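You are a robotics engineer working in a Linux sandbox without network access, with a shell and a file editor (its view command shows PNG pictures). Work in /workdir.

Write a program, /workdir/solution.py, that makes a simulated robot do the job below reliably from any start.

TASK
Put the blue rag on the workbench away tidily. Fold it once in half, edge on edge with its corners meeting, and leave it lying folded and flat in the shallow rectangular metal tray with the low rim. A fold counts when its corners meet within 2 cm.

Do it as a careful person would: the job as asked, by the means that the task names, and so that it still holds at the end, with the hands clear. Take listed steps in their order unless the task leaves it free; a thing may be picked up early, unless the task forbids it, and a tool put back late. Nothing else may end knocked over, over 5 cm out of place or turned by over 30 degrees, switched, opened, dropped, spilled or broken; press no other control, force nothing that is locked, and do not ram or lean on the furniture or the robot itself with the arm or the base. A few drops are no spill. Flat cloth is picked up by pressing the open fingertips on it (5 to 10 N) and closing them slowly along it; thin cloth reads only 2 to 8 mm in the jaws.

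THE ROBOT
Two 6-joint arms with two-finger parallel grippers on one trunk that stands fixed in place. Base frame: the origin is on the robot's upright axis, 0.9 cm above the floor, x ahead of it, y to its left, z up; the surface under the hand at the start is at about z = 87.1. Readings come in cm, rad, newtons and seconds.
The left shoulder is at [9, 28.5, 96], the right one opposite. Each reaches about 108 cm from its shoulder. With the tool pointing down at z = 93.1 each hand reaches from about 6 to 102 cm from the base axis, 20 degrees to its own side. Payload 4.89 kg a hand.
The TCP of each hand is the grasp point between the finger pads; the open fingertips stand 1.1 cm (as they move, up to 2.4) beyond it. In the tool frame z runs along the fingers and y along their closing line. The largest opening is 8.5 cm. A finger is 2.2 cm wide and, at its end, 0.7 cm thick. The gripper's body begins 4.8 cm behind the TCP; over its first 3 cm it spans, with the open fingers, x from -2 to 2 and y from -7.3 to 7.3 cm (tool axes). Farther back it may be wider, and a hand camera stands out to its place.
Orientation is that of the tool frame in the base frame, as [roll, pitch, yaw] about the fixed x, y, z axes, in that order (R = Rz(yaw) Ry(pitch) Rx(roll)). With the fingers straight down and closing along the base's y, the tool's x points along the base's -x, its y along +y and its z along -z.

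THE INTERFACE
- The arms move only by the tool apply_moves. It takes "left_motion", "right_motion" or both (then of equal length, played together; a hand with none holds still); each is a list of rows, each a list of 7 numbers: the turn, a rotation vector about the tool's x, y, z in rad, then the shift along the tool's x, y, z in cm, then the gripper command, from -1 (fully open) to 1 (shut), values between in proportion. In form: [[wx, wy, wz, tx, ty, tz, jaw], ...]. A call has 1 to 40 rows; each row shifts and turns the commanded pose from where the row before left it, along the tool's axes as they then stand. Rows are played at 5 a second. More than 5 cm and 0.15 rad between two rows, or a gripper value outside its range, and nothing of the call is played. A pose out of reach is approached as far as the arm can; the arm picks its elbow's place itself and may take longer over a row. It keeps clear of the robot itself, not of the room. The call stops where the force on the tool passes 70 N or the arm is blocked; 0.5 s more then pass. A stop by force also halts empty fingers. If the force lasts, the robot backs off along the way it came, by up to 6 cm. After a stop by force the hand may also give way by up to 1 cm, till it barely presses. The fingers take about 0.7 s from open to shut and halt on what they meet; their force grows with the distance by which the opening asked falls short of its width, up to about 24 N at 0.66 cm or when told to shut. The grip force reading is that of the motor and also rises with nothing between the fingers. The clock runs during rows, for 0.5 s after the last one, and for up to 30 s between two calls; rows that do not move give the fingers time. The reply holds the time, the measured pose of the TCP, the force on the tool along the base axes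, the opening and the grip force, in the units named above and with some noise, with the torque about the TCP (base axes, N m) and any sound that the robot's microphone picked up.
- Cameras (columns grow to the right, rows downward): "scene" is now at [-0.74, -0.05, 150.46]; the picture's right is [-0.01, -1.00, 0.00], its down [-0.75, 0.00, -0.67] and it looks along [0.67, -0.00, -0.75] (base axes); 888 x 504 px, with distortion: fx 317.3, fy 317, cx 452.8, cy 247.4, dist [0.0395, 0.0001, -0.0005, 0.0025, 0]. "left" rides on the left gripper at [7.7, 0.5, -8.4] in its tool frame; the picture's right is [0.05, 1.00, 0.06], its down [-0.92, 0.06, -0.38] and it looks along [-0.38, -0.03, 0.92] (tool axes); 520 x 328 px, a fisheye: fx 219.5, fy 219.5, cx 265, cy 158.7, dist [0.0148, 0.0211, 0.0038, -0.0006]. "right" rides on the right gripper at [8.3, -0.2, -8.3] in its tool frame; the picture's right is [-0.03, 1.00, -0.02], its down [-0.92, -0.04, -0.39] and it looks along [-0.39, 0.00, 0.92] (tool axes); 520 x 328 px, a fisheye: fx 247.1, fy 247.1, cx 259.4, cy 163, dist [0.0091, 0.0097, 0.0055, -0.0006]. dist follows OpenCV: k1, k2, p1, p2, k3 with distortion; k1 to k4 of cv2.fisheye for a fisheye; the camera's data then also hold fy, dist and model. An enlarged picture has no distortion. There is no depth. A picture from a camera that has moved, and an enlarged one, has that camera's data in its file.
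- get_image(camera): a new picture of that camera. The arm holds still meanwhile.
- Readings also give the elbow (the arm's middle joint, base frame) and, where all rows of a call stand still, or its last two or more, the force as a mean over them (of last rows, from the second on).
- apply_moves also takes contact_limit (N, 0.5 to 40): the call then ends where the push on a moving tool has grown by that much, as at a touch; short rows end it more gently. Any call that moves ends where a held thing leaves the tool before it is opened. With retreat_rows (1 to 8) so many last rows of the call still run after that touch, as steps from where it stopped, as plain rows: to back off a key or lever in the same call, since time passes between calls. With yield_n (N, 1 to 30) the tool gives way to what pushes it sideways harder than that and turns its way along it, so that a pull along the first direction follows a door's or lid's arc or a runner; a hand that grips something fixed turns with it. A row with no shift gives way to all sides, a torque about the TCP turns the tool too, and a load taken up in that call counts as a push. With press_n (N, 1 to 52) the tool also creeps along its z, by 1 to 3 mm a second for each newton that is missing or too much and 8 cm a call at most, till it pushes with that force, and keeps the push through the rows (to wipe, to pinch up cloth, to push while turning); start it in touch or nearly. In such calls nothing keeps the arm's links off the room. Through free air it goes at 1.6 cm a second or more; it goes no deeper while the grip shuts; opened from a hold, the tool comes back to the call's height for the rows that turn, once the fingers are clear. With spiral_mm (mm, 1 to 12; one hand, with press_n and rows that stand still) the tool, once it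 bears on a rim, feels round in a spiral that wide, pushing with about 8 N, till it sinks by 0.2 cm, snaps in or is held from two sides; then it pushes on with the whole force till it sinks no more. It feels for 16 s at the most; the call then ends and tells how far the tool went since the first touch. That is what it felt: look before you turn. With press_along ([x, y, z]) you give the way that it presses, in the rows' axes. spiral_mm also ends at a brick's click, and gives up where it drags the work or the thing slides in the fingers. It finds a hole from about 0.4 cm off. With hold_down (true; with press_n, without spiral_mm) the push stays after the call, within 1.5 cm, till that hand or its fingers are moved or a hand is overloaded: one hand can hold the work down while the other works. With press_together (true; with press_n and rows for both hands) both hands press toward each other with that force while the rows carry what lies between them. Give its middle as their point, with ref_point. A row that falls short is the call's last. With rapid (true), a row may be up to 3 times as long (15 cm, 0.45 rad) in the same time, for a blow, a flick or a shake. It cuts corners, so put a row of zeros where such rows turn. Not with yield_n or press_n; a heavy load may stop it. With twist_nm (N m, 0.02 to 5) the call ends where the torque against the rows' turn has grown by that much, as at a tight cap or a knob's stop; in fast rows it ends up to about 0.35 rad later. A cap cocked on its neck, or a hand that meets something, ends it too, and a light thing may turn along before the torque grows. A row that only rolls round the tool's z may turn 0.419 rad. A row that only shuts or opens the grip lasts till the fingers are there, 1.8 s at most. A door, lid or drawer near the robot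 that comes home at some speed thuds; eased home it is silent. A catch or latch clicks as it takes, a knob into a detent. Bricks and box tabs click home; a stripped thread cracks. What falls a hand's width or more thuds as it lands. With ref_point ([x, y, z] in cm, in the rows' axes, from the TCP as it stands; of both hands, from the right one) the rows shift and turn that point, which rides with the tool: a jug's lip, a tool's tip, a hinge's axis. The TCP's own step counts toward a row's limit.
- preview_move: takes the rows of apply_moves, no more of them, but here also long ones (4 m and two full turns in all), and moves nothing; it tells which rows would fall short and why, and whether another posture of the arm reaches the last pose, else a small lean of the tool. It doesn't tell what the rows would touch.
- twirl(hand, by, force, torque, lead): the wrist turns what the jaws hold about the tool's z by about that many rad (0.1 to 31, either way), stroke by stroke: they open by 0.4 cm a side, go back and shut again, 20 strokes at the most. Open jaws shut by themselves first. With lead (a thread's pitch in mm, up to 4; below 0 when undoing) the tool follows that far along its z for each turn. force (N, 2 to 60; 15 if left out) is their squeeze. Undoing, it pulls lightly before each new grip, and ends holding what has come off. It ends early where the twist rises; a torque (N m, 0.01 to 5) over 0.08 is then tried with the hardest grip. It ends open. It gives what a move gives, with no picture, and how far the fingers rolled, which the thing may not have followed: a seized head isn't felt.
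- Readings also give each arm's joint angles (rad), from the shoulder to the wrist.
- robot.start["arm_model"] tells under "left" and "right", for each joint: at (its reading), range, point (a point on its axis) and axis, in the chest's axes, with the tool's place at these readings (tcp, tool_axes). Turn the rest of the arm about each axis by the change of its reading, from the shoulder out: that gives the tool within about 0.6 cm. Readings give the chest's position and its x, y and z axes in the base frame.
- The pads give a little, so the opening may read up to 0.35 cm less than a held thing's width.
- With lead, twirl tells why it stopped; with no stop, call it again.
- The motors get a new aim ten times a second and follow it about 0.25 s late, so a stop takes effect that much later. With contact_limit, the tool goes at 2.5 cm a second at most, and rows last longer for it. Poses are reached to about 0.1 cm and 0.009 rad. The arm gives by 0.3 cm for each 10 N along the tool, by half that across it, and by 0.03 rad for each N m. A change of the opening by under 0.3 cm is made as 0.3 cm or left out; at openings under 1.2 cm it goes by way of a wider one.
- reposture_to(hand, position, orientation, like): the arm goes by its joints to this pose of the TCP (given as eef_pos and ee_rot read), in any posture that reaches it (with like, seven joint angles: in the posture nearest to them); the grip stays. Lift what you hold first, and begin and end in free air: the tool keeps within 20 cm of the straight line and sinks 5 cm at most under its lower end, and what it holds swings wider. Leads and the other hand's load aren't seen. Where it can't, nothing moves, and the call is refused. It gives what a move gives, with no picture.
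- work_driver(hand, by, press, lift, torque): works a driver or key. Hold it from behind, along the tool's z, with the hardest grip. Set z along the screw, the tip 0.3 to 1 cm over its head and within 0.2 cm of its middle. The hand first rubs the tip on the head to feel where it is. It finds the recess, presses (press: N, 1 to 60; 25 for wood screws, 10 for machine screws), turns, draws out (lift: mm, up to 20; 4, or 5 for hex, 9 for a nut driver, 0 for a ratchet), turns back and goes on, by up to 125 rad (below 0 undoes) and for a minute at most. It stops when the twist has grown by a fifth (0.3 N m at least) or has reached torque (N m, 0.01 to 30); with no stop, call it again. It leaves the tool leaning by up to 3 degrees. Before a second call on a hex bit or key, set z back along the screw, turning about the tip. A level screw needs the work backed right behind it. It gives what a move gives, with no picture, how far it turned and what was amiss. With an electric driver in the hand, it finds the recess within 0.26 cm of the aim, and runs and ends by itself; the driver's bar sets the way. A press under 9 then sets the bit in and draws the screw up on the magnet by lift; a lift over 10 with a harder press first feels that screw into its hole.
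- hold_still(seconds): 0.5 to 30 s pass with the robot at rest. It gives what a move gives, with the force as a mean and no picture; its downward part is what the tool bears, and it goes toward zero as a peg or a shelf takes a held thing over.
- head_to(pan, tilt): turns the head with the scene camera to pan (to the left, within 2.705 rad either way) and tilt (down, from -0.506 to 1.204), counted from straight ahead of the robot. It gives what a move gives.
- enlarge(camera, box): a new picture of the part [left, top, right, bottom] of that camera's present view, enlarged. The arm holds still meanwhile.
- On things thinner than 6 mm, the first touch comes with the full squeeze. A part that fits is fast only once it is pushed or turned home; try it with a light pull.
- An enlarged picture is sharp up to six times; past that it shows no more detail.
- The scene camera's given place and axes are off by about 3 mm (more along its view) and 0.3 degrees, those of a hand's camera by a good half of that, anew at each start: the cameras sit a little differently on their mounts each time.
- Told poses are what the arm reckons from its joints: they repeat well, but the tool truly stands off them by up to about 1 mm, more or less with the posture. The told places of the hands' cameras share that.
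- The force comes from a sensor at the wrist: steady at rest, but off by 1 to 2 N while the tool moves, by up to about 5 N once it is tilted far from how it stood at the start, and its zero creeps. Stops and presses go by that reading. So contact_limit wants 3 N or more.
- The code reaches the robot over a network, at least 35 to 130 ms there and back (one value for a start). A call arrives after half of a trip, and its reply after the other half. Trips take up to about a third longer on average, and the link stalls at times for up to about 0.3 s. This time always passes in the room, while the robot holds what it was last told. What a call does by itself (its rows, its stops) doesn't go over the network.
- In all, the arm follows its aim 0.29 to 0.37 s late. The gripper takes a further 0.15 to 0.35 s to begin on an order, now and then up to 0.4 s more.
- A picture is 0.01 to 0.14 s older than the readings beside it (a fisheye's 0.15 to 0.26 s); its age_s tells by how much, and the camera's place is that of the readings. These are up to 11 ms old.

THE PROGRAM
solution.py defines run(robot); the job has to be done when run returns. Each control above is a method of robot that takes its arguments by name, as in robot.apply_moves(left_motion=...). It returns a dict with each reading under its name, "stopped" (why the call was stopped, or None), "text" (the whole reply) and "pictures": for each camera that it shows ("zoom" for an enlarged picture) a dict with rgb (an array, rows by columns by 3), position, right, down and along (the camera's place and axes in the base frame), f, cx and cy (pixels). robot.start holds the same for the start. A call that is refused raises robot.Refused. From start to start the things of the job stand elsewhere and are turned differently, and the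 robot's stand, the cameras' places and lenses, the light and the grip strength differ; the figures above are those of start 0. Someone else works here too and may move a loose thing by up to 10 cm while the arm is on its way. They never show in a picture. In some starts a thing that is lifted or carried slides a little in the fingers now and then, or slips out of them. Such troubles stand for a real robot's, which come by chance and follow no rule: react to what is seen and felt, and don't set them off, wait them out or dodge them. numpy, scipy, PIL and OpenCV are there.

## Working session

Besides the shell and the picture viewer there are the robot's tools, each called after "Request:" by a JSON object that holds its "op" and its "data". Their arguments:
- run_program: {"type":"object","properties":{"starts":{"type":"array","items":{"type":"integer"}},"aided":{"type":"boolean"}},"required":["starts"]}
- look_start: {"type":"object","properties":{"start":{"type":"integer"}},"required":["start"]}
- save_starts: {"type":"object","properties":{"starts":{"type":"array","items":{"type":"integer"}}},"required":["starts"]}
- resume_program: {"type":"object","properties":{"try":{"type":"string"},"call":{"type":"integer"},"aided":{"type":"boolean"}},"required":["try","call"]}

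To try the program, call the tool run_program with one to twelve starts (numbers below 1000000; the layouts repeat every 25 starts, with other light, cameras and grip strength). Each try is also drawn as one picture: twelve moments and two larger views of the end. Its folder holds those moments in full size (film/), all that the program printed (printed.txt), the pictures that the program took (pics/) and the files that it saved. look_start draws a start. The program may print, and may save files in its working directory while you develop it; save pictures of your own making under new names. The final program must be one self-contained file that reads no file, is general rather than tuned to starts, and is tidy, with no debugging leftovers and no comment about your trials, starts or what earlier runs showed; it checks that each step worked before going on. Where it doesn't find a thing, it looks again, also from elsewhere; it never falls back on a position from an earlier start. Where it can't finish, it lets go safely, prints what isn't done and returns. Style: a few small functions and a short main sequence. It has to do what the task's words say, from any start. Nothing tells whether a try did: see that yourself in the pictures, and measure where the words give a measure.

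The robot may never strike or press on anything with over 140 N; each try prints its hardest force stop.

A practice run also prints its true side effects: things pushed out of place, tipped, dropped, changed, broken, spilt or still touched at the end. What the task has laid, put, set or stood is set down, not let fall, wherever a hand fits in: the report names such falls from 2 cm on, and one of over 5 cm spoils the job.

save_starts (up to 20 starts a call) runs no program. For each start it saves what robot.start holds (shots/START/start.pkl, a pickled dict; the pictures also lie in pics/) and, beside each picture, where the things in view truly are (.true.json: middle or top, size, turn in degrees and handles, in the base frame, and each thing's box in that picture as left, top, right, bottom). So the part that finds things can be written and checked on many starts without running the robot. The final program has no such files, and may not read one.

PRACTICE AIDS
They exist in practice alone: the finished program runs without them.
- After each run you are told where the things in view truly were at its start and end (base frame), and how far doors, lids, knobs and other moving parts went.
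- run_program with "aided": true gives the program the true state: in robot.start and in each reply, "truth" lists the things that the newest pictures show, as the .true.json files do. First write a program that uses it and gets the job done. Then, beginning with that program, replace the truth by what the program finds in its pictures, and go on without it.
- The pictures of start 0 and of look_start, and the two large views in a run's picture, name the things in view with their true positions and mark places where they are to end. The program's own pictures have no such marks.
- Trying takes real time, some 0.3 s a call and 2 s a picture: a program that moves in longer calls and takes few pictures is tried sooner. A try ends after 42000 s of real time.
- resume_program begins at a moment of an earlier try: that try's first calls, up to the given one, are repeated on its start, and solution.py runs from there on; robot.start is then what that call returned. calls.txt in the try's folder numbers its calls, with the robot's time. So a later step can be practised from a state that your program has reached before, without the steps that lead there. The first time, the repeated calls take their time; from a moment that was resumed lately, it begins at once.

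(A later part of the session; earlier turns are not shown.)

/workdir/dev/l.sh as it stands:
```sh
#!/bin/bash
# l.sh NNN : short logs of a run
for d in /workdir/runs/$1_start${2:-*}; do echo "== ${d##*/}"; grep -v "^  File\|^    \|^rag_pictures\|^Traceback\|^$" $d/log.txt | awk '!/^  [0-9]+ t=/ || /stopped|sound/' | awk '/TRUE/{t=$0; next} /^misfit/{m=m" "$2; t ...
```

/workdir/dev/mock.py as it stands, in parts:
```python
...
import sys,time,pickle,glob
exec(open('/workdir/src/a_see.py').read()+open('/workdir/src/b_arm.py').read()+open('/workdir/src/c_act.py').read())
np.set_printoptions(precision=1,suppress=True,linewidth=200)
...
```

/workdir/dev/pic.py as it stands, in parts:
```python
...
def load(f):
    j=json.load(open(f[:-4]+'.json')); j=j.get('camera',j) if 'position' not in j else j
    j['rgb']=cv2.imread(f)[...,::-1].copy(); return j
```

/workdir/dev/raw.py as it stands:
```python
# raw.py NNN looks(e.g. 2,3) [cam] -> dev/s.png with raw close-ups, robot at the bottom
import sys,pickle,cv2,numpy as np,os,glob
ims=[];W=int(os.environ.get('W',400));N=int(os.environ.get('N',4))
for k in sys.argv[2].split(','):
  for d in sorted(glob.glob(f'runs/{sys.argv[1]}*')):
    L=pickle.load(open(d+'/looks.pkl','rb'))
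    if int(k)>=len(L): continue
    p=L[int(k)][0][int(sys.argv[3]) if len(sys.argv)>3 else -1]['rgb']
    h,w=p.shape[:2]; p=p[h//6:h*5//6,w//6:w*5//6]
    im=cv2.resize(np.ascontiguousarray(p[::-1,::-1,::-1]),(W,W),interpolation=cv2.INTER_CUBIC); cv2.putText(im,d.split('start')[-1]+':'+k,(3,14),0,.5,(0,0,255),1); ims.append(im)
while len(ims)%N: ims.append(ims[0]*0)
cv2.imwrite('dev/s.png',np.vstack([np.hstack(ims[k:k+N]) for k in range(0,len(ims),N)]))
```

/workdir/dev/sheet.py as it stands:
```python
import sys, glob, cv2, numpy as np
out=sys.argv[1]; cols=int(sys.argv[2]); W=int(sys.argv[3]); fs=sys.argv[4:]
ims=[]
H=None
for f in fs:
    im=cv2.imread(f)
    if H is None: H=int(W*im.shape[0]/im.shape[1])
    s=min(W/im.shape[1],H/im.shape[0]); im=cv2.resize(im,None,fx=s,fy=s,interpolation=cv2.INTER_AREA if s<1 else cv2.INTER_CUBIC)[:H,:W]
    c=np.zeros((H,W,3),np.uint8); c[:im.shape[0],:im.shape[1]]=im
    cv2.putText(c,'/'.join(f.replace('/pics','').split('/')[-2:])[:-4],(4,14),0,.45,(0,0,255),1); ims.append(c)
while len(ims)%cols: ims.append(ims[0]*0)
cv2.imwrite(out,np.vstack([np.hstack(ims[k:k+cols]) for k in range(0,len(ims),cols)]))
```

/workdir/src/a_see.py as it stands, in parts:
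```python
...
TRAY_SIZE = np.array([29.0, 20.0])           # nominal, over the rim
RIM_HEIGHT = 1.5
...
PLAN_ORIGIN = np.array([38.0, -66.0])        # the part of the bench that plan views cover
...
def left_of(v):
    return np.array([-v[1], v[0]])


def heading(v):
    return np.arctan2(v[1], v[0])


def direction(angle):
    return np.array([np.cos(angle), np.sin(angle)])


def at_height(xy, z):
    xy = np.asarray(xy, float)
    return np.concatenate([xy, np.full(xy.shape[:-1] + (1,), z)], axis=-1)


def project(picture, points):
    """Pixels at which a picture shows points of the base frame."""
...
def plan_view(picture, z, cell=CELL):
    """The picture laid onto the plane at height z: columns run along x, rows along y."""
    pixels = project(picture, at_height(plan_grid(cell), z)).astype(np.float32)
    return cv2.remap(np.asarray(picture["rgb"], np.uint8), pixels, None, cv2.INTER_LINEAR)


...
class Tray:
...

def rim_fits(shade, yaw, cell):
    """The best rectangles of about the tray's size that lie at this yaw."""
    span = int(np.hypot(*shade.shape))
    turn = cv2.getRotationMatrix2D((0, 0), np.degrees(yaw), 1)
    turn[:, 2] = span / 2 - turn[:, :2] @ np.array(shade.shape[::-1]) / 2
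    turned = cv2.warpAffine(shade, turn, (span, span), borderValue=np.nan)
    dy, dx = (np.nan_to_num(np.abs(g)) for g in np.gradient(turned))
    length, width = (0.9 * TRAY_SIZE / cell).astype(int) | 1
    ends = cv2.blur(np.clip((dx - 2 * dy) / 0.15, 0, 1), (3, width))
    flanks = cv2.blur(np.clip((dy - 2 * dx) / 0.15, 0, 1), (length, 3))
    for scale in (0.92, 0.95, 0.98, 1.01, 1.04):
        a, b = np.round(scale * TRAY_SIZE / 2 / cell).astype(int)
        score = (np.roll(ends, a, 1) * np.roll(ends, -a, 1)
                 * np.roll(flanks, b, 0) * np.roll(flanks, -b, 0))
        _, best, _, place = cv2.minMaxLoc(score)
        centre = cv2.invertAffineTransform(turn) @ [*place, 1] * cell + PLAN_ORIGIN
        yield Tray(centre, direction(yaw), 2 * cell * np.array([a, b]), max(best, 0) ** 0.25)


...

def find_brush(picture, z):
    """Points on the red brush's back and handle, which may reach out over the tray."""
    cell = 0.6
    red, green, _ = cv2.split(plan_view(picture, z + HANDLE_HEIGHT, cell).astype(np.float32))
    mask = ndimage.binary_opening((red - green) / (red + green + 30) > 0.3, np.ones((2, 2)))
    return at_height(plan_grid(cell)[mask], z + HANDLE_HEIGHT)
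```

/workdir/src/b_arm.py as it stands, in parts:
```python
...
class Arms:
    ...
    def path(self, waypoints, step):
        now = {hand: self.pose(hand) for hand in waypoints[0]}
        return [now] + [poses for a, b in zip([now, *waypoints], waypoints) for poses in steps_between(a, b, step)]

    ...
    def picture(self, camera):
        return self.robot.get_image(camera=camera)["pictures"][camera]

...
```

View /workdir/start0/pics/000_scene.png

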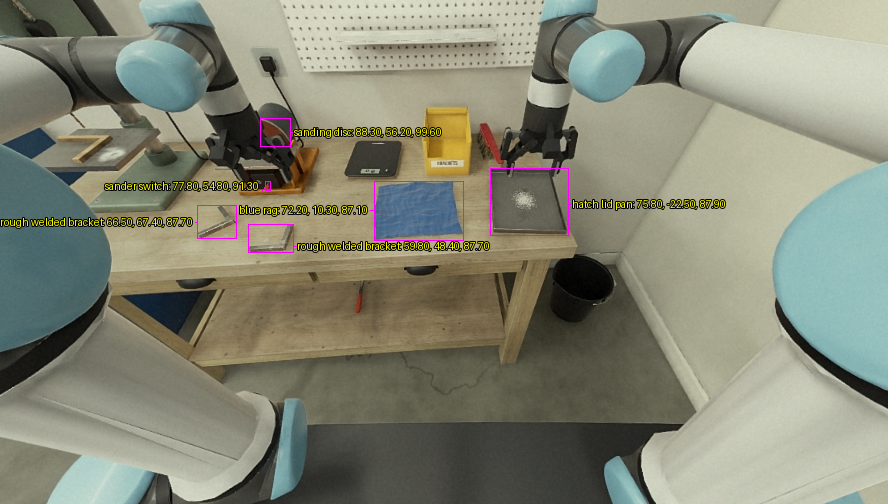

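Request:
{"op": "run_program", "data": {"starts": [27,29,30,32,35,25,28,31], "aided": true}}

```text
start 27: the program ran to its end; ended at 87 s after 50 calls; force stops 0; side effects: none; picture: runs/013_start27/film.png
truly, at the start (base frame, cm): blue rag middle [72.5, 2.1, 88.4], its own corners [[61.8, -9.9, 88.3], [85.6, -8.1, 88.3], [73.9, -0.9, 88.8], [61.1, 14.2, 88.3]], 80% lying open; hatch lid pan top [74.3, -24.0, 88.3], turned -11.0 degrees; rough welded bracket middle [71.9, 42.2, 88.8], turned -20.0 degrees; hatch lid pan middle [74.3, -24.0, 89.0], turned -11.0 degrees; rough welded bracket middle [63.0, 53.7, 88.8], turned -31.0 degrees; sander switch middle [80.1, 47.5, 92.4], turned to -0.0 degrees (shut 0.0, open 36.0)
truly, at the end (base frame, cm): blue rag middle [72.3, -24.0, 88.8], its own corners [[85.7, -20.2, 88.7], [85.2, -20.6, 88.8], [61.5, -16.8, 88.7], [62.6, -16.4, 88.7]], 51% lying open; hatch lid pan top [74.3, -24.0, 88.3], turned -11.0 degrees; hatch lid pan middle [74.3, -24.0, 89.0], turned -11.0 degrees; hand brush middle [99.4, -14.0, 92.1], turned 6.0 degrees
truly, parts that move: sander switch turns from 0 (shut) to 36 (open) degrees: -0 at the start, -0 to -0 on the way, -0 at the end; sanding disc turns from 0 (shut) to 360 (open) degrees: 0 at the start, 0 to 0 on the way, 0 at the end; parts scale tare button slides from 0 (shut) to 2 (open) mm: -0 at the start, -0 to -0 on the way, -0 at the end; right workbench drawer slides from 0 (shut) to 385 (open) mm: 0 at the start, 0 to 0 on the way, 0 at the end

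start 29: the program ran to its end; ended at 98 s after 50 calls; force stops 0; side effects: none; picture: runs/013_start29/film.png
truly, at the start (base frame, cm): blue rag middle [73.4, -2.1, 87.8], its own corners [[62.1, -14.3, 87.5], [80.1, -15.7, 87.5], [85.8, 7.6, 87.5], [62.2, 9.9, 87.6]], 92% lying open; hatch lid pan top [75.2, -28.2, 87.6], turned 7.0 degrees; hatch lid pan middle [75.2, -28.2, 88.3], turned 7.0 degrees; rough welded bracket middle [74.3, 38.4, 88.1], turned 31.0 degrees; rough welded bracket middle [66.3, 55.1, 88.1], turned -12.0 degrees; parts scale tare button middle [92.6, 20.9, 89.4], slid to -0.0 (shut 0.0, open 0.2); hand brush middle [99.5, -20.5, 91.3], turned 2.0 degrees; sanding disc middle [94.4, 42.6, 100.0], turned to 0.0 degrees (shut 0.0, open 360.0)
truly, at the end (base frame, cm): blue rag middle [73.6, -28.6, 88.2], its own corners [[85.5, -21.5, 87.9], [84.8, -21.3, 88.4], [61.4, -24.9, 88.3], [61.7, -24.5, 88.2]], 50% lying open; hatch lid pan top [75.2, -28.2, 87.6], turned 7.0 degrees; hatch lid pan middle [75.2, -28.2, 88.3], turned 7.0 degrees; hand brush middle [99.5, -20.5, 91.3], turned 2.0 degrees
truly, parts that move: parts scale tare button slides from 0 (shut) to 2 (open) mm: -0 at the start, -0 to -0 on the way, -0 at the end; sanding disc turns from 0 (shut) to 360 (open) degrees: 0 at the start, 0 to 0 on the way, 0 at the end; sander switch turns from 0 (shut) to 36 (open) degrees: -0 at the start, -0 to -0 on the way, -0 at the end; right workbench drawer slides from 0 (shut) to 385 (open) mm: 0 at the start, 0 to 0 on the way, 0 at the end

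start 30: the program ran to its end; ended at 82 s after 50 calls; force stops 0; side effects: none; picture: runs/013_start30/film.png
truly, at the start (base frame, cm): blue rag middle [75.7, 1.4, 88.6], its own corners [[65.4, -12.8, 88.5], [77.9, 4.0, 89.5], [87.2, 12.9, 88.5], [63.4, 11.3, 88.6]], 85% lying open; hatch lid pan top [68.8, -31.9, 88.6], turned 80.0 degrees; hatch lid pan middle [68.8, -31.9, 89.2], turned 80.0 degrees; rough welded bracket middle [70.3, 39.2, 89.1], turned 55.0 degrees
truly, at the end (base frame, cm): blue rag middle [68.8, -31.7, 89.3], its own corners [[61.1, -41.3, 89.8], [62.0, -42.5, 90.5], [66.1, -19.2, 89.1], [65.6, -19.3, 89.3]], 49% lying open; hatch lid pan top [68.8, -31.9, 88.6], turned 80.0 degrees; hatch lid pan middle [68.8, -31.9, 89.2], turned 80.0 degrees
truly, parts that move: parts scale tare button slides from 0 (shut) to 2 (open) mm: -0 at the start, -0 to -0 on the way, -0 at the end; sanding disc turns from 0 (shut) to 360 (open) degrees: 0 at the start, 0 to 0 on the way, 0 at the end; sander switch turns from 0 (shut) to 36 (open) degrees: -0 at the start, -0 to -0 on the way, -0 at the end; right workbench drawer slides from 0 (shut) to 385 (open) mm: 0 at the start, 0 to 0 on the way, 0 at the end

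start 32: the program ran to its end; ended at 77 s after 50 calls; force stops 0; side effects: none; picture: runs/013_start32/film.png
truly, at the start (base frame, cm): blue rag middle [75.0, 11.3, 87.4], its own corners [[64.6, -1.9, 87.3], [88.3, 1.5, 87.3], [79.4, 11.0, 87.5], [62.5, 22.2, 87.4]], 86% lying open; hatch lid pan top [77.2, -22.4, 87.4], turned 3.0 degrees; rough welded bracket middle [66.4, 53.8, 87.8], turned 42.0 degrees; sander switch middle [78.2, 56.6, 91.5], turned to -0.0 degrees (shut 0.0, open 36.0); sanding disc middle [88.6, 58.6, 99.7], turned to 0.0 degrees (shut 0.0, open 360.0); hatch lid pan middle [77.2, -22.4, 88.0], turned 3.0 degrees; rough welded bracket middle [61.5, 67.8, 87.8], turned -33.0 degrees
truly, at the end (base frame, cm): blue rag middle [76.2, -22.3, 88.1], its own corners [[88.4, -15.8, 87.7], [88.2, -16.5, 88.0], [64.4, -17.3, 88.0], [64.6, -17.2, 87.7]], 50% lying open; hatch lid pan top [77.2, -22.4, 87.4], turned 3.0 degrees; hatch lid pan middle [77.2, -22.4, 88.0], turned 3.0 degrees; hand brush middle [103.4, -11.9, 91.1], turned 10.0 degrees
truly, parts that move: sander switch turns from 0 (shut) to 36 (open) degrees: -0 at the start, -0 to -0 on the way, -0 at the end; sanding disc turns from 0 (shut) to 360 (open) degrees: 0 at the start, 0 to 0 on the way, 0 at the end; parts scale tare button slides from 0 (shut) to 2 (open) mm: -0 at the start, -0 to -0 on the way, -0 at the end; right workbench drawer slides from 0 (shut) to 385 (open) mm: 0 at the start, 0 to 0 on the way, 0 at the end

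start 35: the program ran to its end; ended at 103 s after 50 calls; force stops 0; side effects: none; picture: runs/013_start35/film.png
truly, at the start (base frame, cm): blue rag middle [79.9, 8.3, 87.8], its own corners [[71.1, -7.0, 87.5], [93.9, 0.4, 87.5], [86.4, 23.1, 87.5], [67.3, 16.8, 87.6]], 93% lying open; hatch lid pan top [84.1, -25.2, 87.6], turned 7.0 degrees; rough welded bracket middle [67.1, 45.3, 88.1], turned 48.0 degrees; sander switch middle [85.2, 50.5, 91.7], turned to -0.0 degrees (shut 0.0, open 36.0); rough welded bracket middle [74.6, 56.7, 88.1], turned -14.0 degrees; parts scale tare button middle [95.6, 21.3, 89.4], slid to -0.0 (shut 0.0, open 0.2); hatch lid pan middle [84.1, -25.2, 88.2], turned 7.0 degrees; sanding disc middle [95.7, 52.1, 100.0], turned to 0.0 degrees (shut 0.0, open 360.0)
truly, at the end (base frame, cm): blue rag middle [82.7, -25.5, 88.3], its own corners [[94.5, -18.1, 87.9], [94.1, -18.7, 88.2], [70.4, -21.4, 88.0], [71.3, -21.3, 87.9]], 50% lying open; hatch lid pan top [84.1, -25.2, 87.6], turned 7.0 degrees; hatch lid pan middle [84.1, -25.2, 88.2], turned 7.0 degrees; hand brush middle [108.1, -17.1, 91.3], turned 8.0 degrees
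truly, parts that move: sander switch turns from 0 (shut) to 36 (open) degrees: -0 at the start, -0 to -0 on the way, -0 at the end; parts scale tare button slides from 0 (shut) to 2 (open) mm: -0 at the start, -0 to -0 on the way, -0 at the end; sanding disc turns from 0 (shut) to 360 (open) degrees: 0 at the start, 0 to 0 on the way, 0 at the end; right workbench drawer slides from 0 (shut) to 385 (open) mm: 0 at the start, 0 to 0 on the way, 0 at the end

start 25: the program ran to its end; ended at 64 s after 36 calls; force stops 0; side effects: none; picture: runs/013_start25/film.png
truly, at the start (base frame, cm): blue rag middle [72.2, 10.3, 87.1], its own corners [[61.4, -3.4, 87.1], [85.2, -0.8, 87.2], [82.7, 23.3, 87.1], [58.9, 20.6, 87.2]], 100% lying open; hatch lid pan top [75.8, -22.5, 87.2], turned -3.0 degrees; rough welded bracket middle [59.8, 48.4, 87.7], turned 4.0 degrees; hatch lid pan middle [75.8, -22.5, 87.9], turned -3.0 degrees; parts scale tare button middle [89.2, 21.2, 89.0], slid to -0.0 (shut 0.0, open 0.2); sander switch middle [77.8, 54.8, 91.3], turned to -0.0 degrees (shut 0.0, open 36.0); sanding disc middle [88.3, 56.2, 99.6], turned to 0.0 degrees (shut 0.0, open 360.0); right workbench drawer middle [76.9, 10.2, 73.2], slid to 0.0 (shut 0.0, open 38.5); rough welded bracket middle [66.5, 67.4, 87.7], turned 44.0 degrees; parts scale middle [97.9, 26.6, 88.0], turned -91.0 degrees
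truly, at the end (base frame, cm): blue rag middle [74.1, -22.6, 87.8], its own corners [[86.9, -17.2, 87.6], [86.4, -17.2, 87.7], [62.3, -16.6, 87.6], [62.8, -17.0, 87.5]], 52% lying open; hatch lid pan top [75.8, -22.5, 87.2], turned -3.0 degrees; hatch lid pan middle [75.8, -22.5, 87.9], turned -3.0 degrees; hand brush middle [99.7, -14.1, 90.9], turned 7.0 degrees; parts bin middle [100.4, 1.1, 93.3], turned -90.0 degrees
truly, parts that move: parts scale tare button slides from 0 (shut) to 2 (open) mm: -0 at the start, -0 to -0 on the way, -0 at the end; sander switch turns from 0 (shut) to 36 (open) degrees: -0 at the start, -0 to -0 on the way, -0 at the end; sanding disc turns from 0 (shut) to 360 (open) degrees: 0 at the start, 0 to 0 on the way, 0 at the end; right workbench drawer slides from 0 (shut) to 385 (open) mm: 0 at the start, 0 to 0 on the way, 0 at the end

start 28: the program ran to its end; ended at 74 s after 36 calls; force stops 0; side effects: none; picture: runs/013_start28/film.png
truly, at the start (base frame, cm): blue rag middle [74.3, 13.7, 89.0], its own corners [[63.7, -0.2, 89.0], [87.4, 2.9, 89.1], [84.5, 26.9, 89.0], [60.8, 23.7, 89.1]], 100% lying open; hatch lid pan top [78.0, -17.4, 89.1], turned 3.0 degrees; rough welded bracket middle [67.9, 53.4, 89.6], turned -12.0 degrees; hatch lid pan middle [78.0, -17.4, 89.8], turned 3.0 degrees; sander switch middle [79.0, 58.3, 93.2], turned to -0.0 degrees (shut 0.0, open 36.0); rough welded bracket middle [66.8, 67.5, 89.6], turned 13.0 degrees; sanding disc middle [89.4, 59.9, 101.5], turned to 0.0 degrees (shut 0.0, open 360.0)
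truly, at the end (base frame, cm): blue rag middle [76.4, -17.8, 89.7], its own corners [[88.5, -10.9, 89.5], [88.2, -11.3, 89.7], [64.1, -13.2, 89.6], [64.4, -13.1, 89.4]], 50% lying open; hatch lid pan top [78.0, -17.4, 89.1], turned 3.0 degrees; hatch lid pan middle [78.0, -17.4, 89.8], turned 3.0 degrees; hand brush middle [102.0, -7.4, 92.8], turned 9.0 degrees
truly, parts that move: sander switch turns from 0 (shut) to 36 (open) degrees: -0 at the start, -0 to -0 on the way, -0 at the end; sanding disc turns from 0 (shut) to 360 (open) degrees: 0 at the start, 0 to 0 on the way, 0 at the end; parts scale tare button slides from 0 (shut) to 2 (open) mm: -0 at the start, -0 to -0 on the way, -0 at the end; right workbench drawer slides from 0 (shut) to 385 (open) mm: 0 at the start, 0 to 0 on the way, 0 at the end

start 31: the program ran to its end; ended at 55 s after 36 calls; force stops 0; side effects: none; picture: runs/013_start31/film.png
truly, at the start (base frame, cm): blue rag middle [79.9, -0.1, 89.0], its own corners [[67.8, -12.8, 89.0], [91.7, -12.3, 89.1], [91.5, 11.8, 89.0], [67.6, 11.4, 89.1]], 100% lying open; hatch lid pan top [76.0, -33.2, 89.1], turned -74.0 degrees; hatch lid pan middle [76.0, -33.2, 89.8], turned -74.0 degrees; rough welded bracket middle [75.8, 39.1, 89.6], turned 35.0 degrees
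truly, at the end (base frame, cm): blue rag middle [76.2, -32.6, 89.6], its own corners [[74.0, -46.3, 89.6], [74.0, -45.9, 89.4], [67.5, -22.7, 89.7], [68.0, -22.9, 89.7]], 52% lying open; hatch lid pan top [76.0, -33.2, 89.1], turned -74.0 degrees; hatch lid pan middle [76.0, -33.2, 89.8], turned -74.0 degrees; hand brush middle [104.9, -28.0, 92.8], turned 2.0 degrees
truly, parts that move: sander switch turns from 0 (shut) to 36 (open) degrees: -0 at the start, -0 to -0 on the way, -0 at the end; sanding disc turns from 0 (shut) to 360 (open) degrees: 0 at the start, 0 to 0 on the way, 0 at the end; parts scale tare button slides from 0 (shut) to 2 (open) mm: -0 at the start, -0 to -0 on the way, -0 at the end; right workbench drawer slides from 0 (shut) to 385 (open) mm: 0 at the start, 0 to 0 on the way, 0 at the end
```

```bash
cd /workdir && dev/l.sh 013 | grep -v "find_brush\|^survey\|^CARRY" | cut -c1-170; N=4 W=400 python3 dev/raw.py 013 -1
```

```text
== 013_start25
  1 TRUE [[61.4, -3.4, 87.1], [85.2, -0.8, 87.2], [82.7, 23.3, 87.1], [58.9, 20.6, 87.2]] h0.2 1.0 MEET [23.9 24. ]
look_at_rag c[72.1 10.2] A553 sides[23.3 23.4 23.2 23.6] box 24.6x24.3 rag0.9 skew0.3 ang[80 84 97 90]
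find_tray [ 75.5 -22.5] -3 [28.4 19.6] 0.63
find_tray [ 75.6 -22.8] -2 [28.4 19.7] 0.71
look_at_tray [ 75.6 -22.8] -2 [28.4 19.7] 0.71
FOLD
plan_landing [0.66, 1.54, -1.0, 4.5]
  24 TRUE [[62.6, -3.2, 87.1], [83.9, -0.7, 87.2], [81.1, 23.3, 87.1], [60.6, 20.9, 87.2]] h2.0 0.91 MEET [21.4 20.6]
  26 TRUE [[83.3, -10.3, 90.5], [82.9, -9.6, 91.1], [59.2, -6.2, 91.7], [59.5, -13.3, 92.0]] h12.5 0.16 MEET [1.  7.1]
find_tray None
  27 TRUE [[83.3, -10.2, 90.5], [82.9, -9.5, 91.1], [59.2, -6.2, 91.7], [59.6, -13.3, 92.1]] h12.5 0.16 MEET [1.  7.1]
find_tray None
  29 TRUE [[86.9, -17.2, 87.6], [86.4, -17.2, 87.7], [62.3, -16.6, 87.6], [62.8, -17.0, 87.5]] h1.7 0.52 MEET [0.5 0.6]
look_at_rag c[ 73.9 -22.5] A278 sides[23.8 11.1 24.1 11.5] box 24.7x12.4 rag1.0 skew0.1 ang[82 83 91 93]
misfit 1.7 0.0
== 013_start27
  1 TRUE [[61.8, -9.9, 88.3], [85.6, -8.1, 88.3], [73.9, -0.9, 88.8], [61.1, 14.2, 88.3]] h1.9 0.8 MEET [13.7 24.1]
look_at_rag c[71.7  0.9] A426 sides[23.4 11.  25.9 23.7] box 23.9x23.7 rag2.3 skew6.4 ang[ 85 127  88  81]
SPREAD
  19 TRUE [[61.4, -7.2, 88.3], [85.1, -8.4, 88.3], [73.7, -0.9, 88.7], [61.2, 11.5, 88.3]] h2.2 0.74 MEET [13.7 18.7]
  20 TRUE [[76.5, -7.0, 112.1], [79.6, -9.8, 93.8], [80.3, 13.6, 94.2], [76.9, 10.4, 111.9]] h20.7 0.2 MEET [18.8 18.3]
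  23 TRUE [[58.5, -10.2, 88.3], [82.1, -9.7, 88.3], [81.8, 14.3, 88.3], [58.4, 13.3, 88.3]] h0.4 1.0 MEET [23.6 23.4]
look_at_rag c[70.4  2.4] A547 sides[23.2 23.4 23.2 23. ] box 24.7x24.2 rag1.2 skew0.8 ang[84 94 95 74]
find_tray [ 74.  -24.3] -11 [28.7 19.6] 0.79
find_tray [ 73.9 -24.2] -10 [28.7 19.5] 0.71
look_at_tray [ 73.9 -24.2] -10 [28.7 19.5] 0.71
FOLD
plan_landing [0.64, 1.39, -1.0, 6.0]
  38 TRUE [[59.4, -9.8, 88.3], [80.8, -9.5, 88.3], [80.0, 14.5, 88.3], [60.0, 13.5, 88.3]] h1.9 0.88 MEET [21.4 20. ]
  40 TRUE [[82.0, -10.5, 91.6], [81.7, -10.2, 92.6], [58.4, -6.7, 93.7], [59.6, -6.4, 92.3]] h13.0 0.09 MEET [1.1 1.9]
find_tray None
  41 TRUE [[82.0, -10.4, 91.6], [81.7, -10.1, 92.6], [58.4, -6.9, 93.8], [59.5, -6.6, 92.3]] h13.0 0.09 MEET [1.1 1.9]
find_tray None
  43 TRUE [[85.7, -20.2, 88.7], [85.2, -20.6, 88.8], [61.5, -16.8, 88.7], [62.6, -16.4, 88.7]] h1.2 0.51 MEET [0.6 1.2]
look_at_rag c[ 72.3 -23.9] A280 sides[23.6 11.5 24.2 11.2] box 24.5x12.5 rag0.9 skew0.7 ang[89 80 94 94]
misfit 1.2 0.0 0.8 0.0
== 013_start28
  1 TRUE [[63.7, -0.2, 89.0], [87.4, 2.9, 89.1], [84.5, 26.9, 89.0], [60.8, 23.7, 89.1]] h0.2 1.0 MEET [23.9 23.9]
look_at_rag c[74.3 13.6] A554 sides[23.2 23.5 23.2 23.7] box 24.7x24.4 rag1.0 skew0.2 ang[87 96 85 81]
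find_tray [ 78.  -17.5] 3 [28.4 19.7] 0.46
find_tray [ 77.9 -17.6] 4 [28.4 19.3] 0.74
look_at_tray [ 77.9 -17.6] 4 [28.4 19.3] 0.74
FOLD
plan_landing [0.64, 1.63, -1.0, 4.5]
  24 TRUE [[65.0, 0.0, 89.0], [85.9, 2.7, 89.1], [82.9, 26.7, 89.0], [62.5, 24.1, 89.1]] h1.5 0.9 MEET [21.1 20.6]
  26 TRUE [[84.7, -3.8, 92.6], [84.1, -2.3, 93.9], [60.3, -5.0, 94.1], [60.7, -5.2, 93.0]] h12.3 0.11 MEET [2.1 1.2]
find_tray None
  27 TRUE [[84.7, -3.8, 92.6], [84.1, -2.5, 93.8], [60.4, -5.2, 94.1], [60.7, -5.5, 93.0]] h12.3 0.11 MEET [1.9 1.2]
find_tray None
  29 TRUE [[88.5, -10.9, 89.5], [88.2, -11.3, 89.7], [64.1, -13.2, 89.6], [64.4, -13.1, 89.4]] h2.0 0.5 MEET [0.5 0.4]
look_at_rag c[ 76.4 -17.7] A278 sides[23.3 11.4 23.7 11.1] box 24.6x12.3 rag0.9 skew0.3 ang[ 95  84  93 102]
misfit 1.3 0.0
== 013_start29
  1 TRUE [[62.1, -14.3, 87.5], [80.1, -15.7, 87.5], [85.8, 7.6, 87.5], [62.2, 9.9, 87.6]] h3.3 0.92 MEET [18.1 23.7]
look_at_rag c[73.  -1.7] A494 sides[17.8 23.4 22.9 23.7] box 25.4x23.2 rag1.9 skew0.8 ang[61 97 89 81]
SPREAD
  19 TRUE [[61.8, -11.4, 87.5], [82.8, -15.4, 87.5], [85.3, 8.5, 87.5], [62.2, 7.3, 87.5]] h2.5 0.9 MEET [24.  18.7]
  20 TRUE [[76.7, -11.0, 110.8], [78.6, -14.6, 93.3], [78.0, 8.5, 93.1], [77.0, 5.5, 110.5]] h20.1 0.21 MEET [18.  17.7]
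  23 TRUE [[59.2, -14.5, 87.5], [82.3, -14.8, 87.7], [82.8, 8.9, 87.5], [59.2, 9.3, 87.6]] h1.3 1.0 MEET [23.1 23.6]
look_at_rag c[71.2 -2.4] A545 sides[22.9 23.3 23.1 23.4] box 24.5x24.1 rag1.1 skew0.1 ang[85 95 91 78]
find_tray [ 75.  -28.3] 7 [28.6 19.2] 0.76
find_tray [ 75.  -28.1] 7 [28.6 19.6] 0.78
look_at_tray [ 75.  -28.1] 7 [28.6 19.6] 0.78
FOLD
plan_landing [0.86, 1.69, -1.0, 3.5]
  38 TRUE [[60.8, -14.7, 87.5], [81.2, -14.5, 87.7], [81.2, 9.2, 87.5], [60.8, 9.2, 87.6]] h1.9 0.87 MEET [20.4 20.4]
  40 TRUE [[81.9, -15.0, 91.5], [81.0, -13.4, 91.8], [57.6, -15.0, 92.7], [58.5, -17.4, 91.3]] h12.1 0.11 MEET [1.9 2.9]
find_tray None
  41 TRUE [[81.9, -15.0, 91.5], [81.0, -13.5, 91.8], [57.6, -15.4, 92.7], [58.6, -17.9, 91.3]] h12.1 0.1 MEET [1.8 3. ]
find_tray [ 75.3 -28.3] 7 [28.3 19.4] 0.46
  43 TRUE [[85.5, -21.5, 87.9], [84.8, -21.3, 88.4], [61.4, -24.9, 88.3], [61.7, -24.5, 88.2]] h2.2 0.5 MEET [0.9 0.5]
look_at_rag c[ 73.8 -28.5] A277 sides[23.8 10.8 23.8 11. ] box 24.6x12.3 rag0.9 skew0.7 ang[102  92  82  96]
misfit 1.7 1.5 0.7 0.0
== 013_start30
  1 TRUE [[65.4, -12.8, 88.5], [77.9, 4.0, 89.5], [87.2, 12.9, 88.5], [63.4, 11.3, 88.6]] h1.6 0.85 MEET [12.9 24.2]
look_at_rag c[74.8  2.1] A455 sides[26.3 11.6 23.3 23.6] box 24.4x24.3 rag2.0 skew6.4 ang[ 82 129  96  87]
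SPREAD
  19 TRUE [[65.1, -10.0, 88.5], [77.7, 3.7, 89.6], [86.5, 13.0, 88.5], [63.7, 8.5, 88.6]] h2.2 0.78 MEET [12.9 18.6]
  20 TRUE [[79.7, -8.0, 112.1], [82.2, -11.0, 94.9], [80.8, 11.6, 94.4], [79.4, 8.0, 112.0]] h20.8 0.21 MEET [17.6 18. ]
  23 TRUE [[62.0, -9.9, 88.8], [83.6, -12.4, 88.5], [84.9, 11.7, 88.5], [61.2, 12.2, 88.6]] h1.1 1.0 MEET [21.7 23.7]
look_at_rag c[73.   0.6] A536 sides[21.9 23.4 23.2 21.4] box 24.7x23.9 rag1.0 skew1.6 ang[ 85  93  91 116]
find_tray [ 68.6 -32.3] 80 [28.8 19.7] 0.70
find_tray [ 68.6 -32. ] 80 [28.5 19.6] 0.54
look_at_tray [ 68.6 -32. ] 80 [28.5 19.6] 0.54
FOLD
plan_landing [0.5, -0.18, 1.0, 0.0]
  38 TRUE [[62.6, -10.0, 88.9], [82.3, -12.4, 88.5], [83.5, 11.7, 88.5], [62.6, 12.4, 88.6]] h2.1 0.89 MEET [19.8 20.9]
  40 TRUE [[54.5, -40.2, 93.8], [55.7, -41.2, 93.3], [63.4, -19.3, 93.5], [57.8, -18.1, 93.5]] h11.5 0.16 MEET [1.6 5.7]
find_tray [ 67.7 -32.4] 80 [30.1 21.2] 0.44
  41 TRUE [[54.5, -40.2, 93.8], [55.7, -41.3, 93.3], [63.4, -19.3, 93.5], [57.7, -18.0, 93.5]] h11.5 0.16 MEET [1.7 5.8]
find_tray [ 68.3 -33.2] 79 [26.8 20.4] 0.35
  43 TRUE [[61.1, -41.3, 89.8], [62.0, -42.5, 90.5], [66.1, -19.2, 89.1], [65.6, -19.3, 89.3]] h2.2 0.49 MEET [1.7 0.5]
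look_at_rag c[ 68.8 -31.9] A272 sides[11.3 23.1 11.6 22.1] box 24.5x12.5 rag1.3 skew0.6 ang[ 99  80  96 113]
misfit 0.0 1.4 0.0 0.0
== 013_start31
  1 TRUE [[67.8, -12.8, 89.0], [91.7, -12.3, 89.1], [91.5, 11.8, 89.0], [67.6, 11.4, 89.1]] h0.2 1.0 MEET [23.9 23.9]
look_at_rag c[80.  -0.3] A564 sides[23.6 23.7 23.5 23.6] box 24.8x24.5 rag1.0 skew0.4 ang[86 98 89 78]
find_tray [ 76.  -33.6] -73 [28.5 19.8] 0.61
find_tray [ 76.1 -33.5] -74 [28.7 19.5] 0.59
look_at_tray [ 76.1 -33.5] -74 [28.7 19.5] 0.59
FOLD
plan_landing [0.48, 0.29, 1.0, 0.0]
  24 TRUE [[69.0, -12.7, 89.0], [90.6, -12.2, 89.1], [89.8, 12.0, 89.0], [69.3, 11.5, 89.1]] h1.8 0.91 MEET [21.6 20.5]
  26 TRUE [[68.9, -47.7, 93.0], [68.8, -47.4, 92.4], [65.3, -24.2, 93.5], [65.3, -24.8, 94.1]] h12.8 0.1 MEET [0.7 0.8]
find_tray [ 76.1 -33.3] -72 [28.4 19.2] 0.44
  27 TRUE [[68.8, -47.6, 93.0], [68.7, -47.4, 92.4], [65.0, -24.2, 93.4], [65.0, -24.8, 94.1]] h12.8 0.09 MEET [0.6 0.9]
find_tray [ 76.4 -33.5] -74 [27.8 19.5] 0.41
  29 TRUE [[74.0, -46.3, 89.6], [74.0, -45.9, 89.4], [67.5, -22.7, 89.7], [68.0, -22.9, 89.7]] h1.7 0.52 MEET [0.4 0.5]
look_at_rag c[ 76.2 -32.8] A287 sides[11.9 23.4 11.7 24. ] box 24.8x12.8 rag1.0 skew1.0 ang[93 91 96 86]
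misfit 1.8 0.0
== 013_start32
  1 TRUE [[64.6, -1.9, 87.3], [88.3, 1.5, 87.3], [79.4, 11.0, 87.5], [62.5, 22.2, 87.4]] h1.9 0.86 MEET [13.  24.2]
look_at_rag c[74.4 10.4] A449 sides[23.1 13.6 24.5 23.3] box 23.8x23.5 rag2.4 skew4.7 ang[ 83 124  87  83]
SPREAD
  19 TRUE [[64.3, 0.8, 87.3], [87.8, 1.1, 87.3], [79.1, 11.0, 87.6], [62.7, 19.6, 87.4]] h2.6 0.8 MEET [13.2 18.9]
  20 TRUE [[78.3, 2.6, 110.3], [81.1, -1.6, 93.4], [82.9, 21.5, 93.4], [78.1, 19.6, 111.1]] h20.4 0.24 MEET [17.6 18.4]
  23 TRUE [[60.3, -2.0, 87.3], [84.2, -1.4, 87.3], [83.5, 22.5, 87.3], [60.1, 21.7, 87.4]] h1.3 1.0 MEET [23.9 23.4]
look_at_rag c[72.4 10.6] A538 sides[23.3 23.2 22.8 22.8] box 24.2x24.0 rag1.1 skew0.4 ang[82 96 90 79]
find_tray [ 77.  -22.1] 4 [28.5 19.9] 0.73
find_tray [ 77.1 -22.3] 3 [28.4 19.3] 0.73
look_at_tray [ 77.1 -22.3] 3 [28.4 19.3] 0.73
FOLD
plan_landing [0.58, 1.61, -1.0, 1.5]
  38 TRUE [[61.2, -1.7, 87.3], [82.9, -1.4, 87.3], [82.1, 22.6, 87.3], [61.8, 21.9, 87.4]] h1.3 0.9 MEET [21.7 20.3]
  40 TRUE [[87.0, -11.3, 90.6], [87.0, -10.4, 91.9], [63.6, -11.5, 91.9], [63.7, -11.9, 91.4]] h12.4 0.11 MEET [1.6 0.6]
find_tray [ 77.5 -20.9] 3 [30.  22.4] 0.38
  41 TRUE [[87.0, -11.2, 90.6], [87.0, -10.5, 91.9], [63.6, -11.9, 91.9], [63.6, -12.2, 91.4]] h12.4 0.11 MEET [1.5 0.6]
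find_tray None
  43 TRUE [[88.4, -15.8, 87.7], [88.2, -16.5, 88.0], [64.4, -17.3, 88.0], [64.6, -17.2, 87.7]] h2.0 0.5 MEET [0.8 0.4]
look_at_rag c[ 76.4 -22. ] A268 sides[23.9 10.9 23.5 11.3] box 24.9x11.9 rag0.7 skew0.6 ang[93 90 93 94]
misfit 1.6 1.7 1.8 0.0
== 013_start35
  1 TRUE [[71.1, -7.0, 87.5], [93.9, 0.4, 87.5], [86.4, 23.1, 87.5], [67.3, 16.8, 87.6]] h2.9 0.93 MEET [24.  20.1]
look_at_rag c[79.7  7.9] A483 sides[23.1 22.9 19.3 23.2] box 24.1x23.1 rag1.3 skew2.7 ang[83 93 91 82]
SPREAD
  19 TRUE [[70.4, -4.1, 87.5], [93.6, -0.1, 87.6], [87.0, 23.0, 87.5], [66.8, 14.1, 87.6]] h1.7 0.91 MEET [24.  18.6]
  20 TRUE [[83.2, -0.5, 110.3], [88.9, -2.2, 93.4], [87.2, 21.1, 94.8], [82.2, 16.3, 110.2]] h19.9 0.27 MEET [17.9 16.9]
  23 TRUE [[65.3, -4.1, 87.5], [89.0, -2.3, 87.6], [87.6, 21.6, 87.5], [64.2, 19.2, 87.7]] h0.7 1.0 MEET [23.9 23.3]
look_at_rag c[76.9  9.1] A535 sides[23.1 23.1 23.1 22.7] box 24.4x24.2 rag1.1 skew1.2 ang[74 85 94 87]
find_tray [ 83.9 -25.2] 6 [28.8 19.8] 0.68
find_tray [ 84.  -25.1] 6 [28.7 19.7] 0.76
look_at_tray [ 84.  -25.1] 6 [28.7 19.7] 0.76
FOLD
plan_landing [0.93, 1.68, -1.0, 2.5]
  38 TRUE [[66.6, -3.9, 87.5], [87.5, -2.5, 87.6], [86.0, 21.5, 87.5], [65.9, 19.2, 87.5]] h2.0 0.87 MEET [20.9 20.2]
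  40 TRUE [[92.0, -12.8, 91.0], [91.4, -11.7, 92.4], [67.9, -15.8, 92.1], [69.5, -16.6, 91.1]] h12.1 0.11 MEET [1.9 2. ]
find_tray [ 82.9 -25.2] 6 [27.1 20.3] 0.43
  41 TRUE [[92.0, -12.7, 91.0], [91.4, -11.7, 92.4], [68.0, -15.9, 92.1], [69.6, -16.6, 91.1]] h12.1 0.11 MEET [1.8 2. ]
find_tray None
  43 TRUE [[94.5, -18.1, 87.9], [94.1, -18.7, 88.2], [70.4, -21.4, 88.0], [71.3, -21.3, 87.9]] h2.0 0.49 MEET [0.8 0.9]
look_at_rag c[ 82.8 -25.2] A267 sides[23.9 11.2 23.8 11. ] box 24.9x11.7 rag0.6 skew0.2 ang[83 84 94 92]
misfit 2.2 1.7 0.7 0.0
```

View /workdir/dev/s.png

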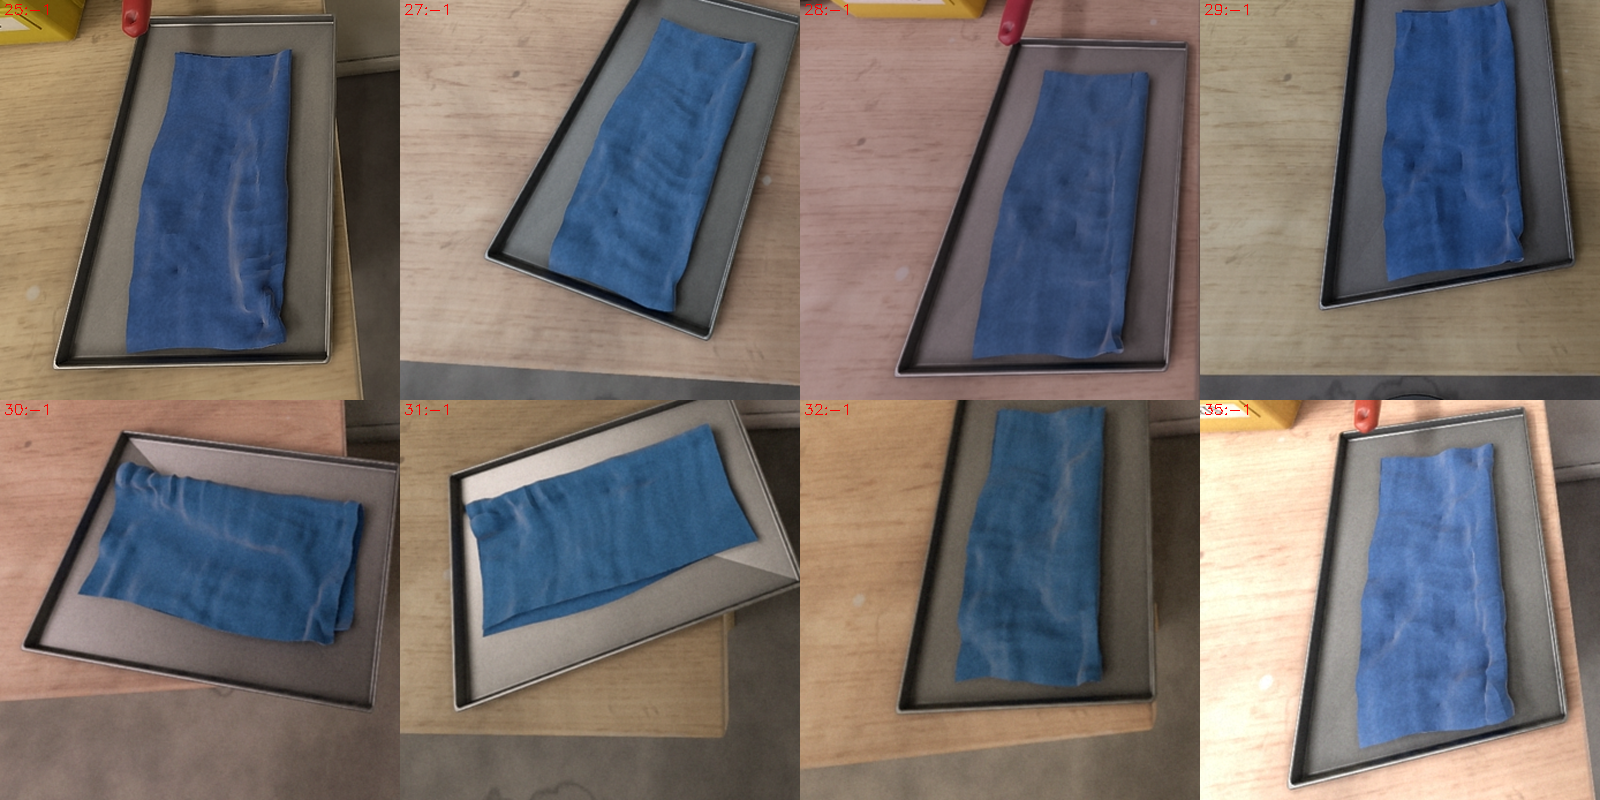

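```bash
cd /workdir
ls runs/013_start25/pics | grep png | tr '\n' ' '; python3 dev/sheet.py dev/s.png 4 400 $(for s in 25 27 30 35; do ls runs/013_start$s/pics/*.png | tail -6 | head -2; done)
```

```text
000_left.png 000_right.png 000_scene.png 002_scene.png 003_left.png 004_right.png 006_left.png 007_zoom.png 008_right.png 009_zoom.png 011_left.png 012_zoom.png 013_right.png 014_zoom.png 015_right.png 018_right.png 019_zoom.png 020_right.png 024_left.png 025_right.png 030_left.png 031_right.png 039_left.png 040_zoom.png 041_right.png 042_zoom.png 
```

View /workdir/dev/s.png

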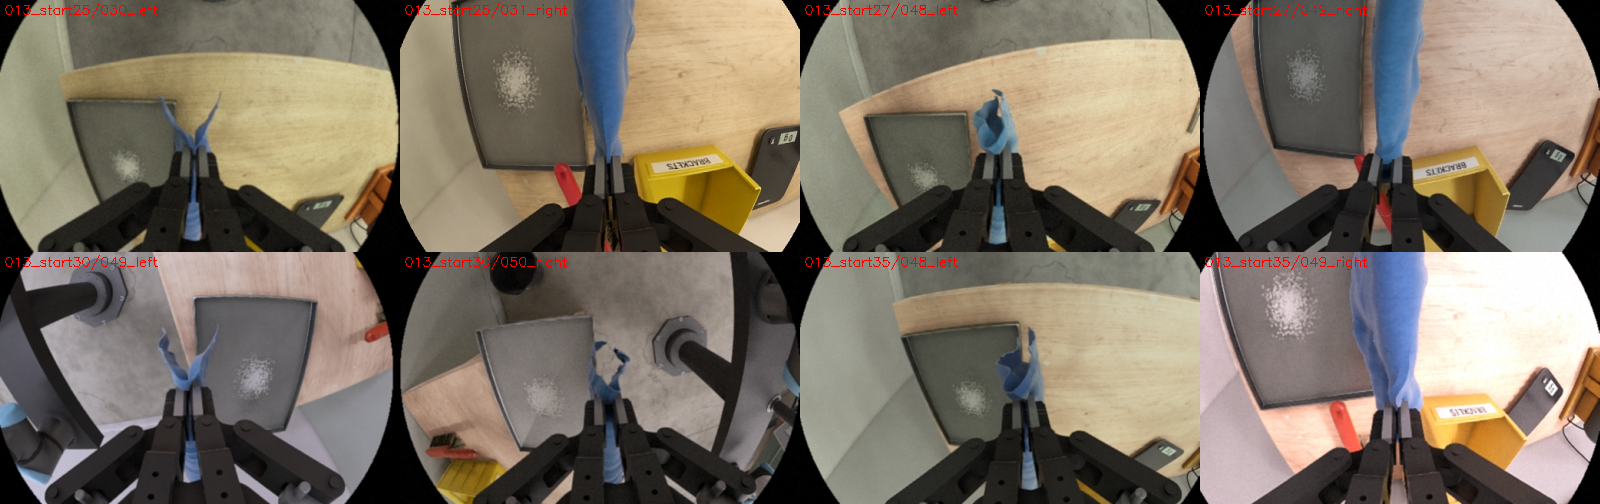

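```bash
cd /workdir && cp -r src dev/src_v3 && python3 - <<'E'
s=open('src/a_see.py').read()
a=s.index('def rim_fits'); b=s.index('def find_brush')
new='''def rim_fits(shades, yaw, cell):
    """The best rectangles of about the tray's size that lie at this yaw."""
    span = int(np.hypot(*shades[0].shape))
    turn = cv2.getRotationMatrix2D((0, 0), np.degrees(yaw), 1)
    turn[:, 2] = span / 2 - turn[:, :2] @ np.array(shades[0].shape[::-1]) / 2
    turned = [cv2.warpAffine(shade, turn, (span, span), borderValue=np.nan) for shade in shades]
    dy, dx = (np.nan_to_num(np.abs(g)) for g in np.gradient(turned, axis=(1, 2)))
    length, width = (0.9 * TRAY_SIZE / cell).astype(int) | 1
    ends = cv2.blur(np.clip((dx - 2 * dy).max(axis=0) / 0.15, 0, 1), (3, width))
    flanks = cv2.blur(np.clip((dy - 2 * dx).max(axis=0) / 0.15, 0, 1), (length, 3))
    for scale in (0.92, 0.95, 0.98, 1.01, 1.04):
        a, b = np.round(scale * TRAY_SIZE / 2 / cell).astype(int)
        score = (np.roll(ends, a, 1) * np.roll(ends, -a, 1)
                 * np.roll(flanks, b, 0) * np.roll(flanks, -b, 0))
        _, best, _, place = cv2.minMaxLoc(score)
        centre = cv2.invertAffineTransform(turn) @ [*place, 1] * cell + PLAN_ORIGIN
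        yield Tray(centre, direction(yaw), 2 * cell * np.array([a, b]), max(best, 0) ** 0.25)


def wall_evidence(picture, z, points):
    """For lines along a wall of the tray: how clearly both a top and a foot show an edge there."""
    shade = np.log(np.asarray(picture["rgb"], np.float32) + 20)
    evidence = 1.0
    for height in (z, z + RIM_HEIGHT):
        pixels = project(picture, at_height(points, height)).astype(np.float32)
        samples = cv2.remap(shade, pixels, None, cv2.INTER_LINEAR, borderMode=cv2.BORDER_REPLICATE)
        edges = np.abs(np.median(np.gradient(samples, axis=1), axis=0)).sum(axis=1)
        evidence = evidence * ndimage.gaussian_filter1d(edges, 3)
    return evidence


def wall_distance(pictures, z, centre, outward, guess, length):
    offsets = guess + np.arange(-1.8, 1.8, 0.05)
    along = np.linspace(-0.4, 0.4, 60)[:, None, None] * length * left_of(outward)
    points = centre + offsets[:, None] * outward + along
    return offsets[np.argmax(sum(wall_evidence(picture, z, points) for picture in pictures))]


def find_tray(pictures, z):
    """The tray by the four straight edges of its rim, each in any of the pictures, or None."""
    cell = 0.25
    greys = [plan_view(picture, z + RIM_HEIGHT, cell).mean(axis=2, dtype=np.float32) for picture in pictures]
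    shades = [np.where(ndimage.minimum_filter(grey, 3) > 0, np.log(grey + 20), np.nan) for grey in greys]

    def best(yaws):
        return max((t for yaw in yaws for t in rim_fits(shades, yaw, cell)), key=lambda t: t.score)
    tray = best(np.radians(np.arange(-90, 90, 3)))
    tray = best(heading(tray.axis) + np.radians(np.arange(-2, 2.1, 0.5)))
    if tray.score < 0.33:
        return None
    for i, axis in enumerate((tray.axis, left_of(tray.axis))):
        ahead, behind = (wall_distance(pictures, z, tray.centre, sign * axis,
                                       tray.size[i] / 2, tray.size[1 - i]) for sign in (1, -1))
        tray.centre = tray.centre + axis * (ahead - behind) / 2
        tray.size[i] = ahead + behind
    return tray


'''
open('src/a_see.py','w').write(s[:a]+new+s[b:])
E
cat > dev/t4.py <<'E'
import sys,glob,time,json,re
sys.path.insert(0,'dev'); from pic import load
exec(open('src/a_see.py').read()); np.set_printoptions(precision=1,suppress=True)
def truth_of(k):
    T=[t for f in glob.glob(f'/workdir/shots/{k}/pics/*.true.json') for t in (lambda j:j['things'] if isinstance(j,dict) else j)(json.load(open(f)))]
    t=[t for t in T if t['name']=='hatch lid pan' and 'top' in t][0]
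    return Tray(np.array(t['top'][:2]),direction(np.radians(t['yaw'])),TRAY_SIZE,1),t['top'][2]
def show(t,T): return 'None' if t is None else f"{t.centre-T.centre} {(np.degrees(heading(t.axis)-heading(T.axis))+90)%180-90:.0f} {t.size} {t.score:.2f}"
for d in sorted(glob.glob('runs/013_*'))+['runs/012_start26']:
    T,z=truth_of(int(d.split('start')[1])%25); z-=.1
    F=sorted(glob.glob(d+'/pics/*.png')); P=[load(f) for f in F[-6:-4]]; t0=time.time()
    Z=[f for f in F[:-6] if 'zoom' in f][-1]
    print(d[-7:],show(find_tray(P,z),T),round(time.time()-t0,1),'|',show(find_tray([load(Z)],z),T))
E
python3 dev/t4.py
```

```text
start25 [-0.2 -0.3] 0 [28.8 19.3] 0.54 1.1 | [-0.2 -0.4] 2 [28.7 19.8] 0.69
start27 [-0.3 -0.1] 0 [28.9 19.9] 0.71 1.0 | [-0.4 -0.2] 0 [28.8 19.5] 0.75
start28 [-0.4 -0.1] 0 [28.9 19.5] 0.62 1.0 | [-0.1 -0.2] 0 [28.4 19.3] 0.74
start29 [-0.3  0.8] -0 [28.7 21.7] 0.65 1.0 | [-0.1 -0. ] -0 [28.6 19.7] 0.76
start30 [-0.9 -0. ] -0 [29.  21.2] 0.62 1.1 | [ 0.3 -0.3] 2 [28.7 20. ] 0.54
start31 [ 0.3 -0. ] 1 [28.5 19.5] 0.68 1.0 | [ 0.  -0.3] 0 [28.6 19.5] 0.62
start32 [-0.3 -0. ] -2 [28.8 19.2] 0.64 1.0 | [-0.1  0.1] -0 [28.4 19.4] 0.73
start35 [-0.3  0.2] -0 [29.  20.3] 0.74 1.1 | [-0.1  0.1] -0 [28.7 19.7] 0.77
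start26 [-0.5 -0.1] 0 [28.6 19.7] 0.63 1.0 | [-0.4 -0.1] 0 [28.4 19.3] 0.74
```

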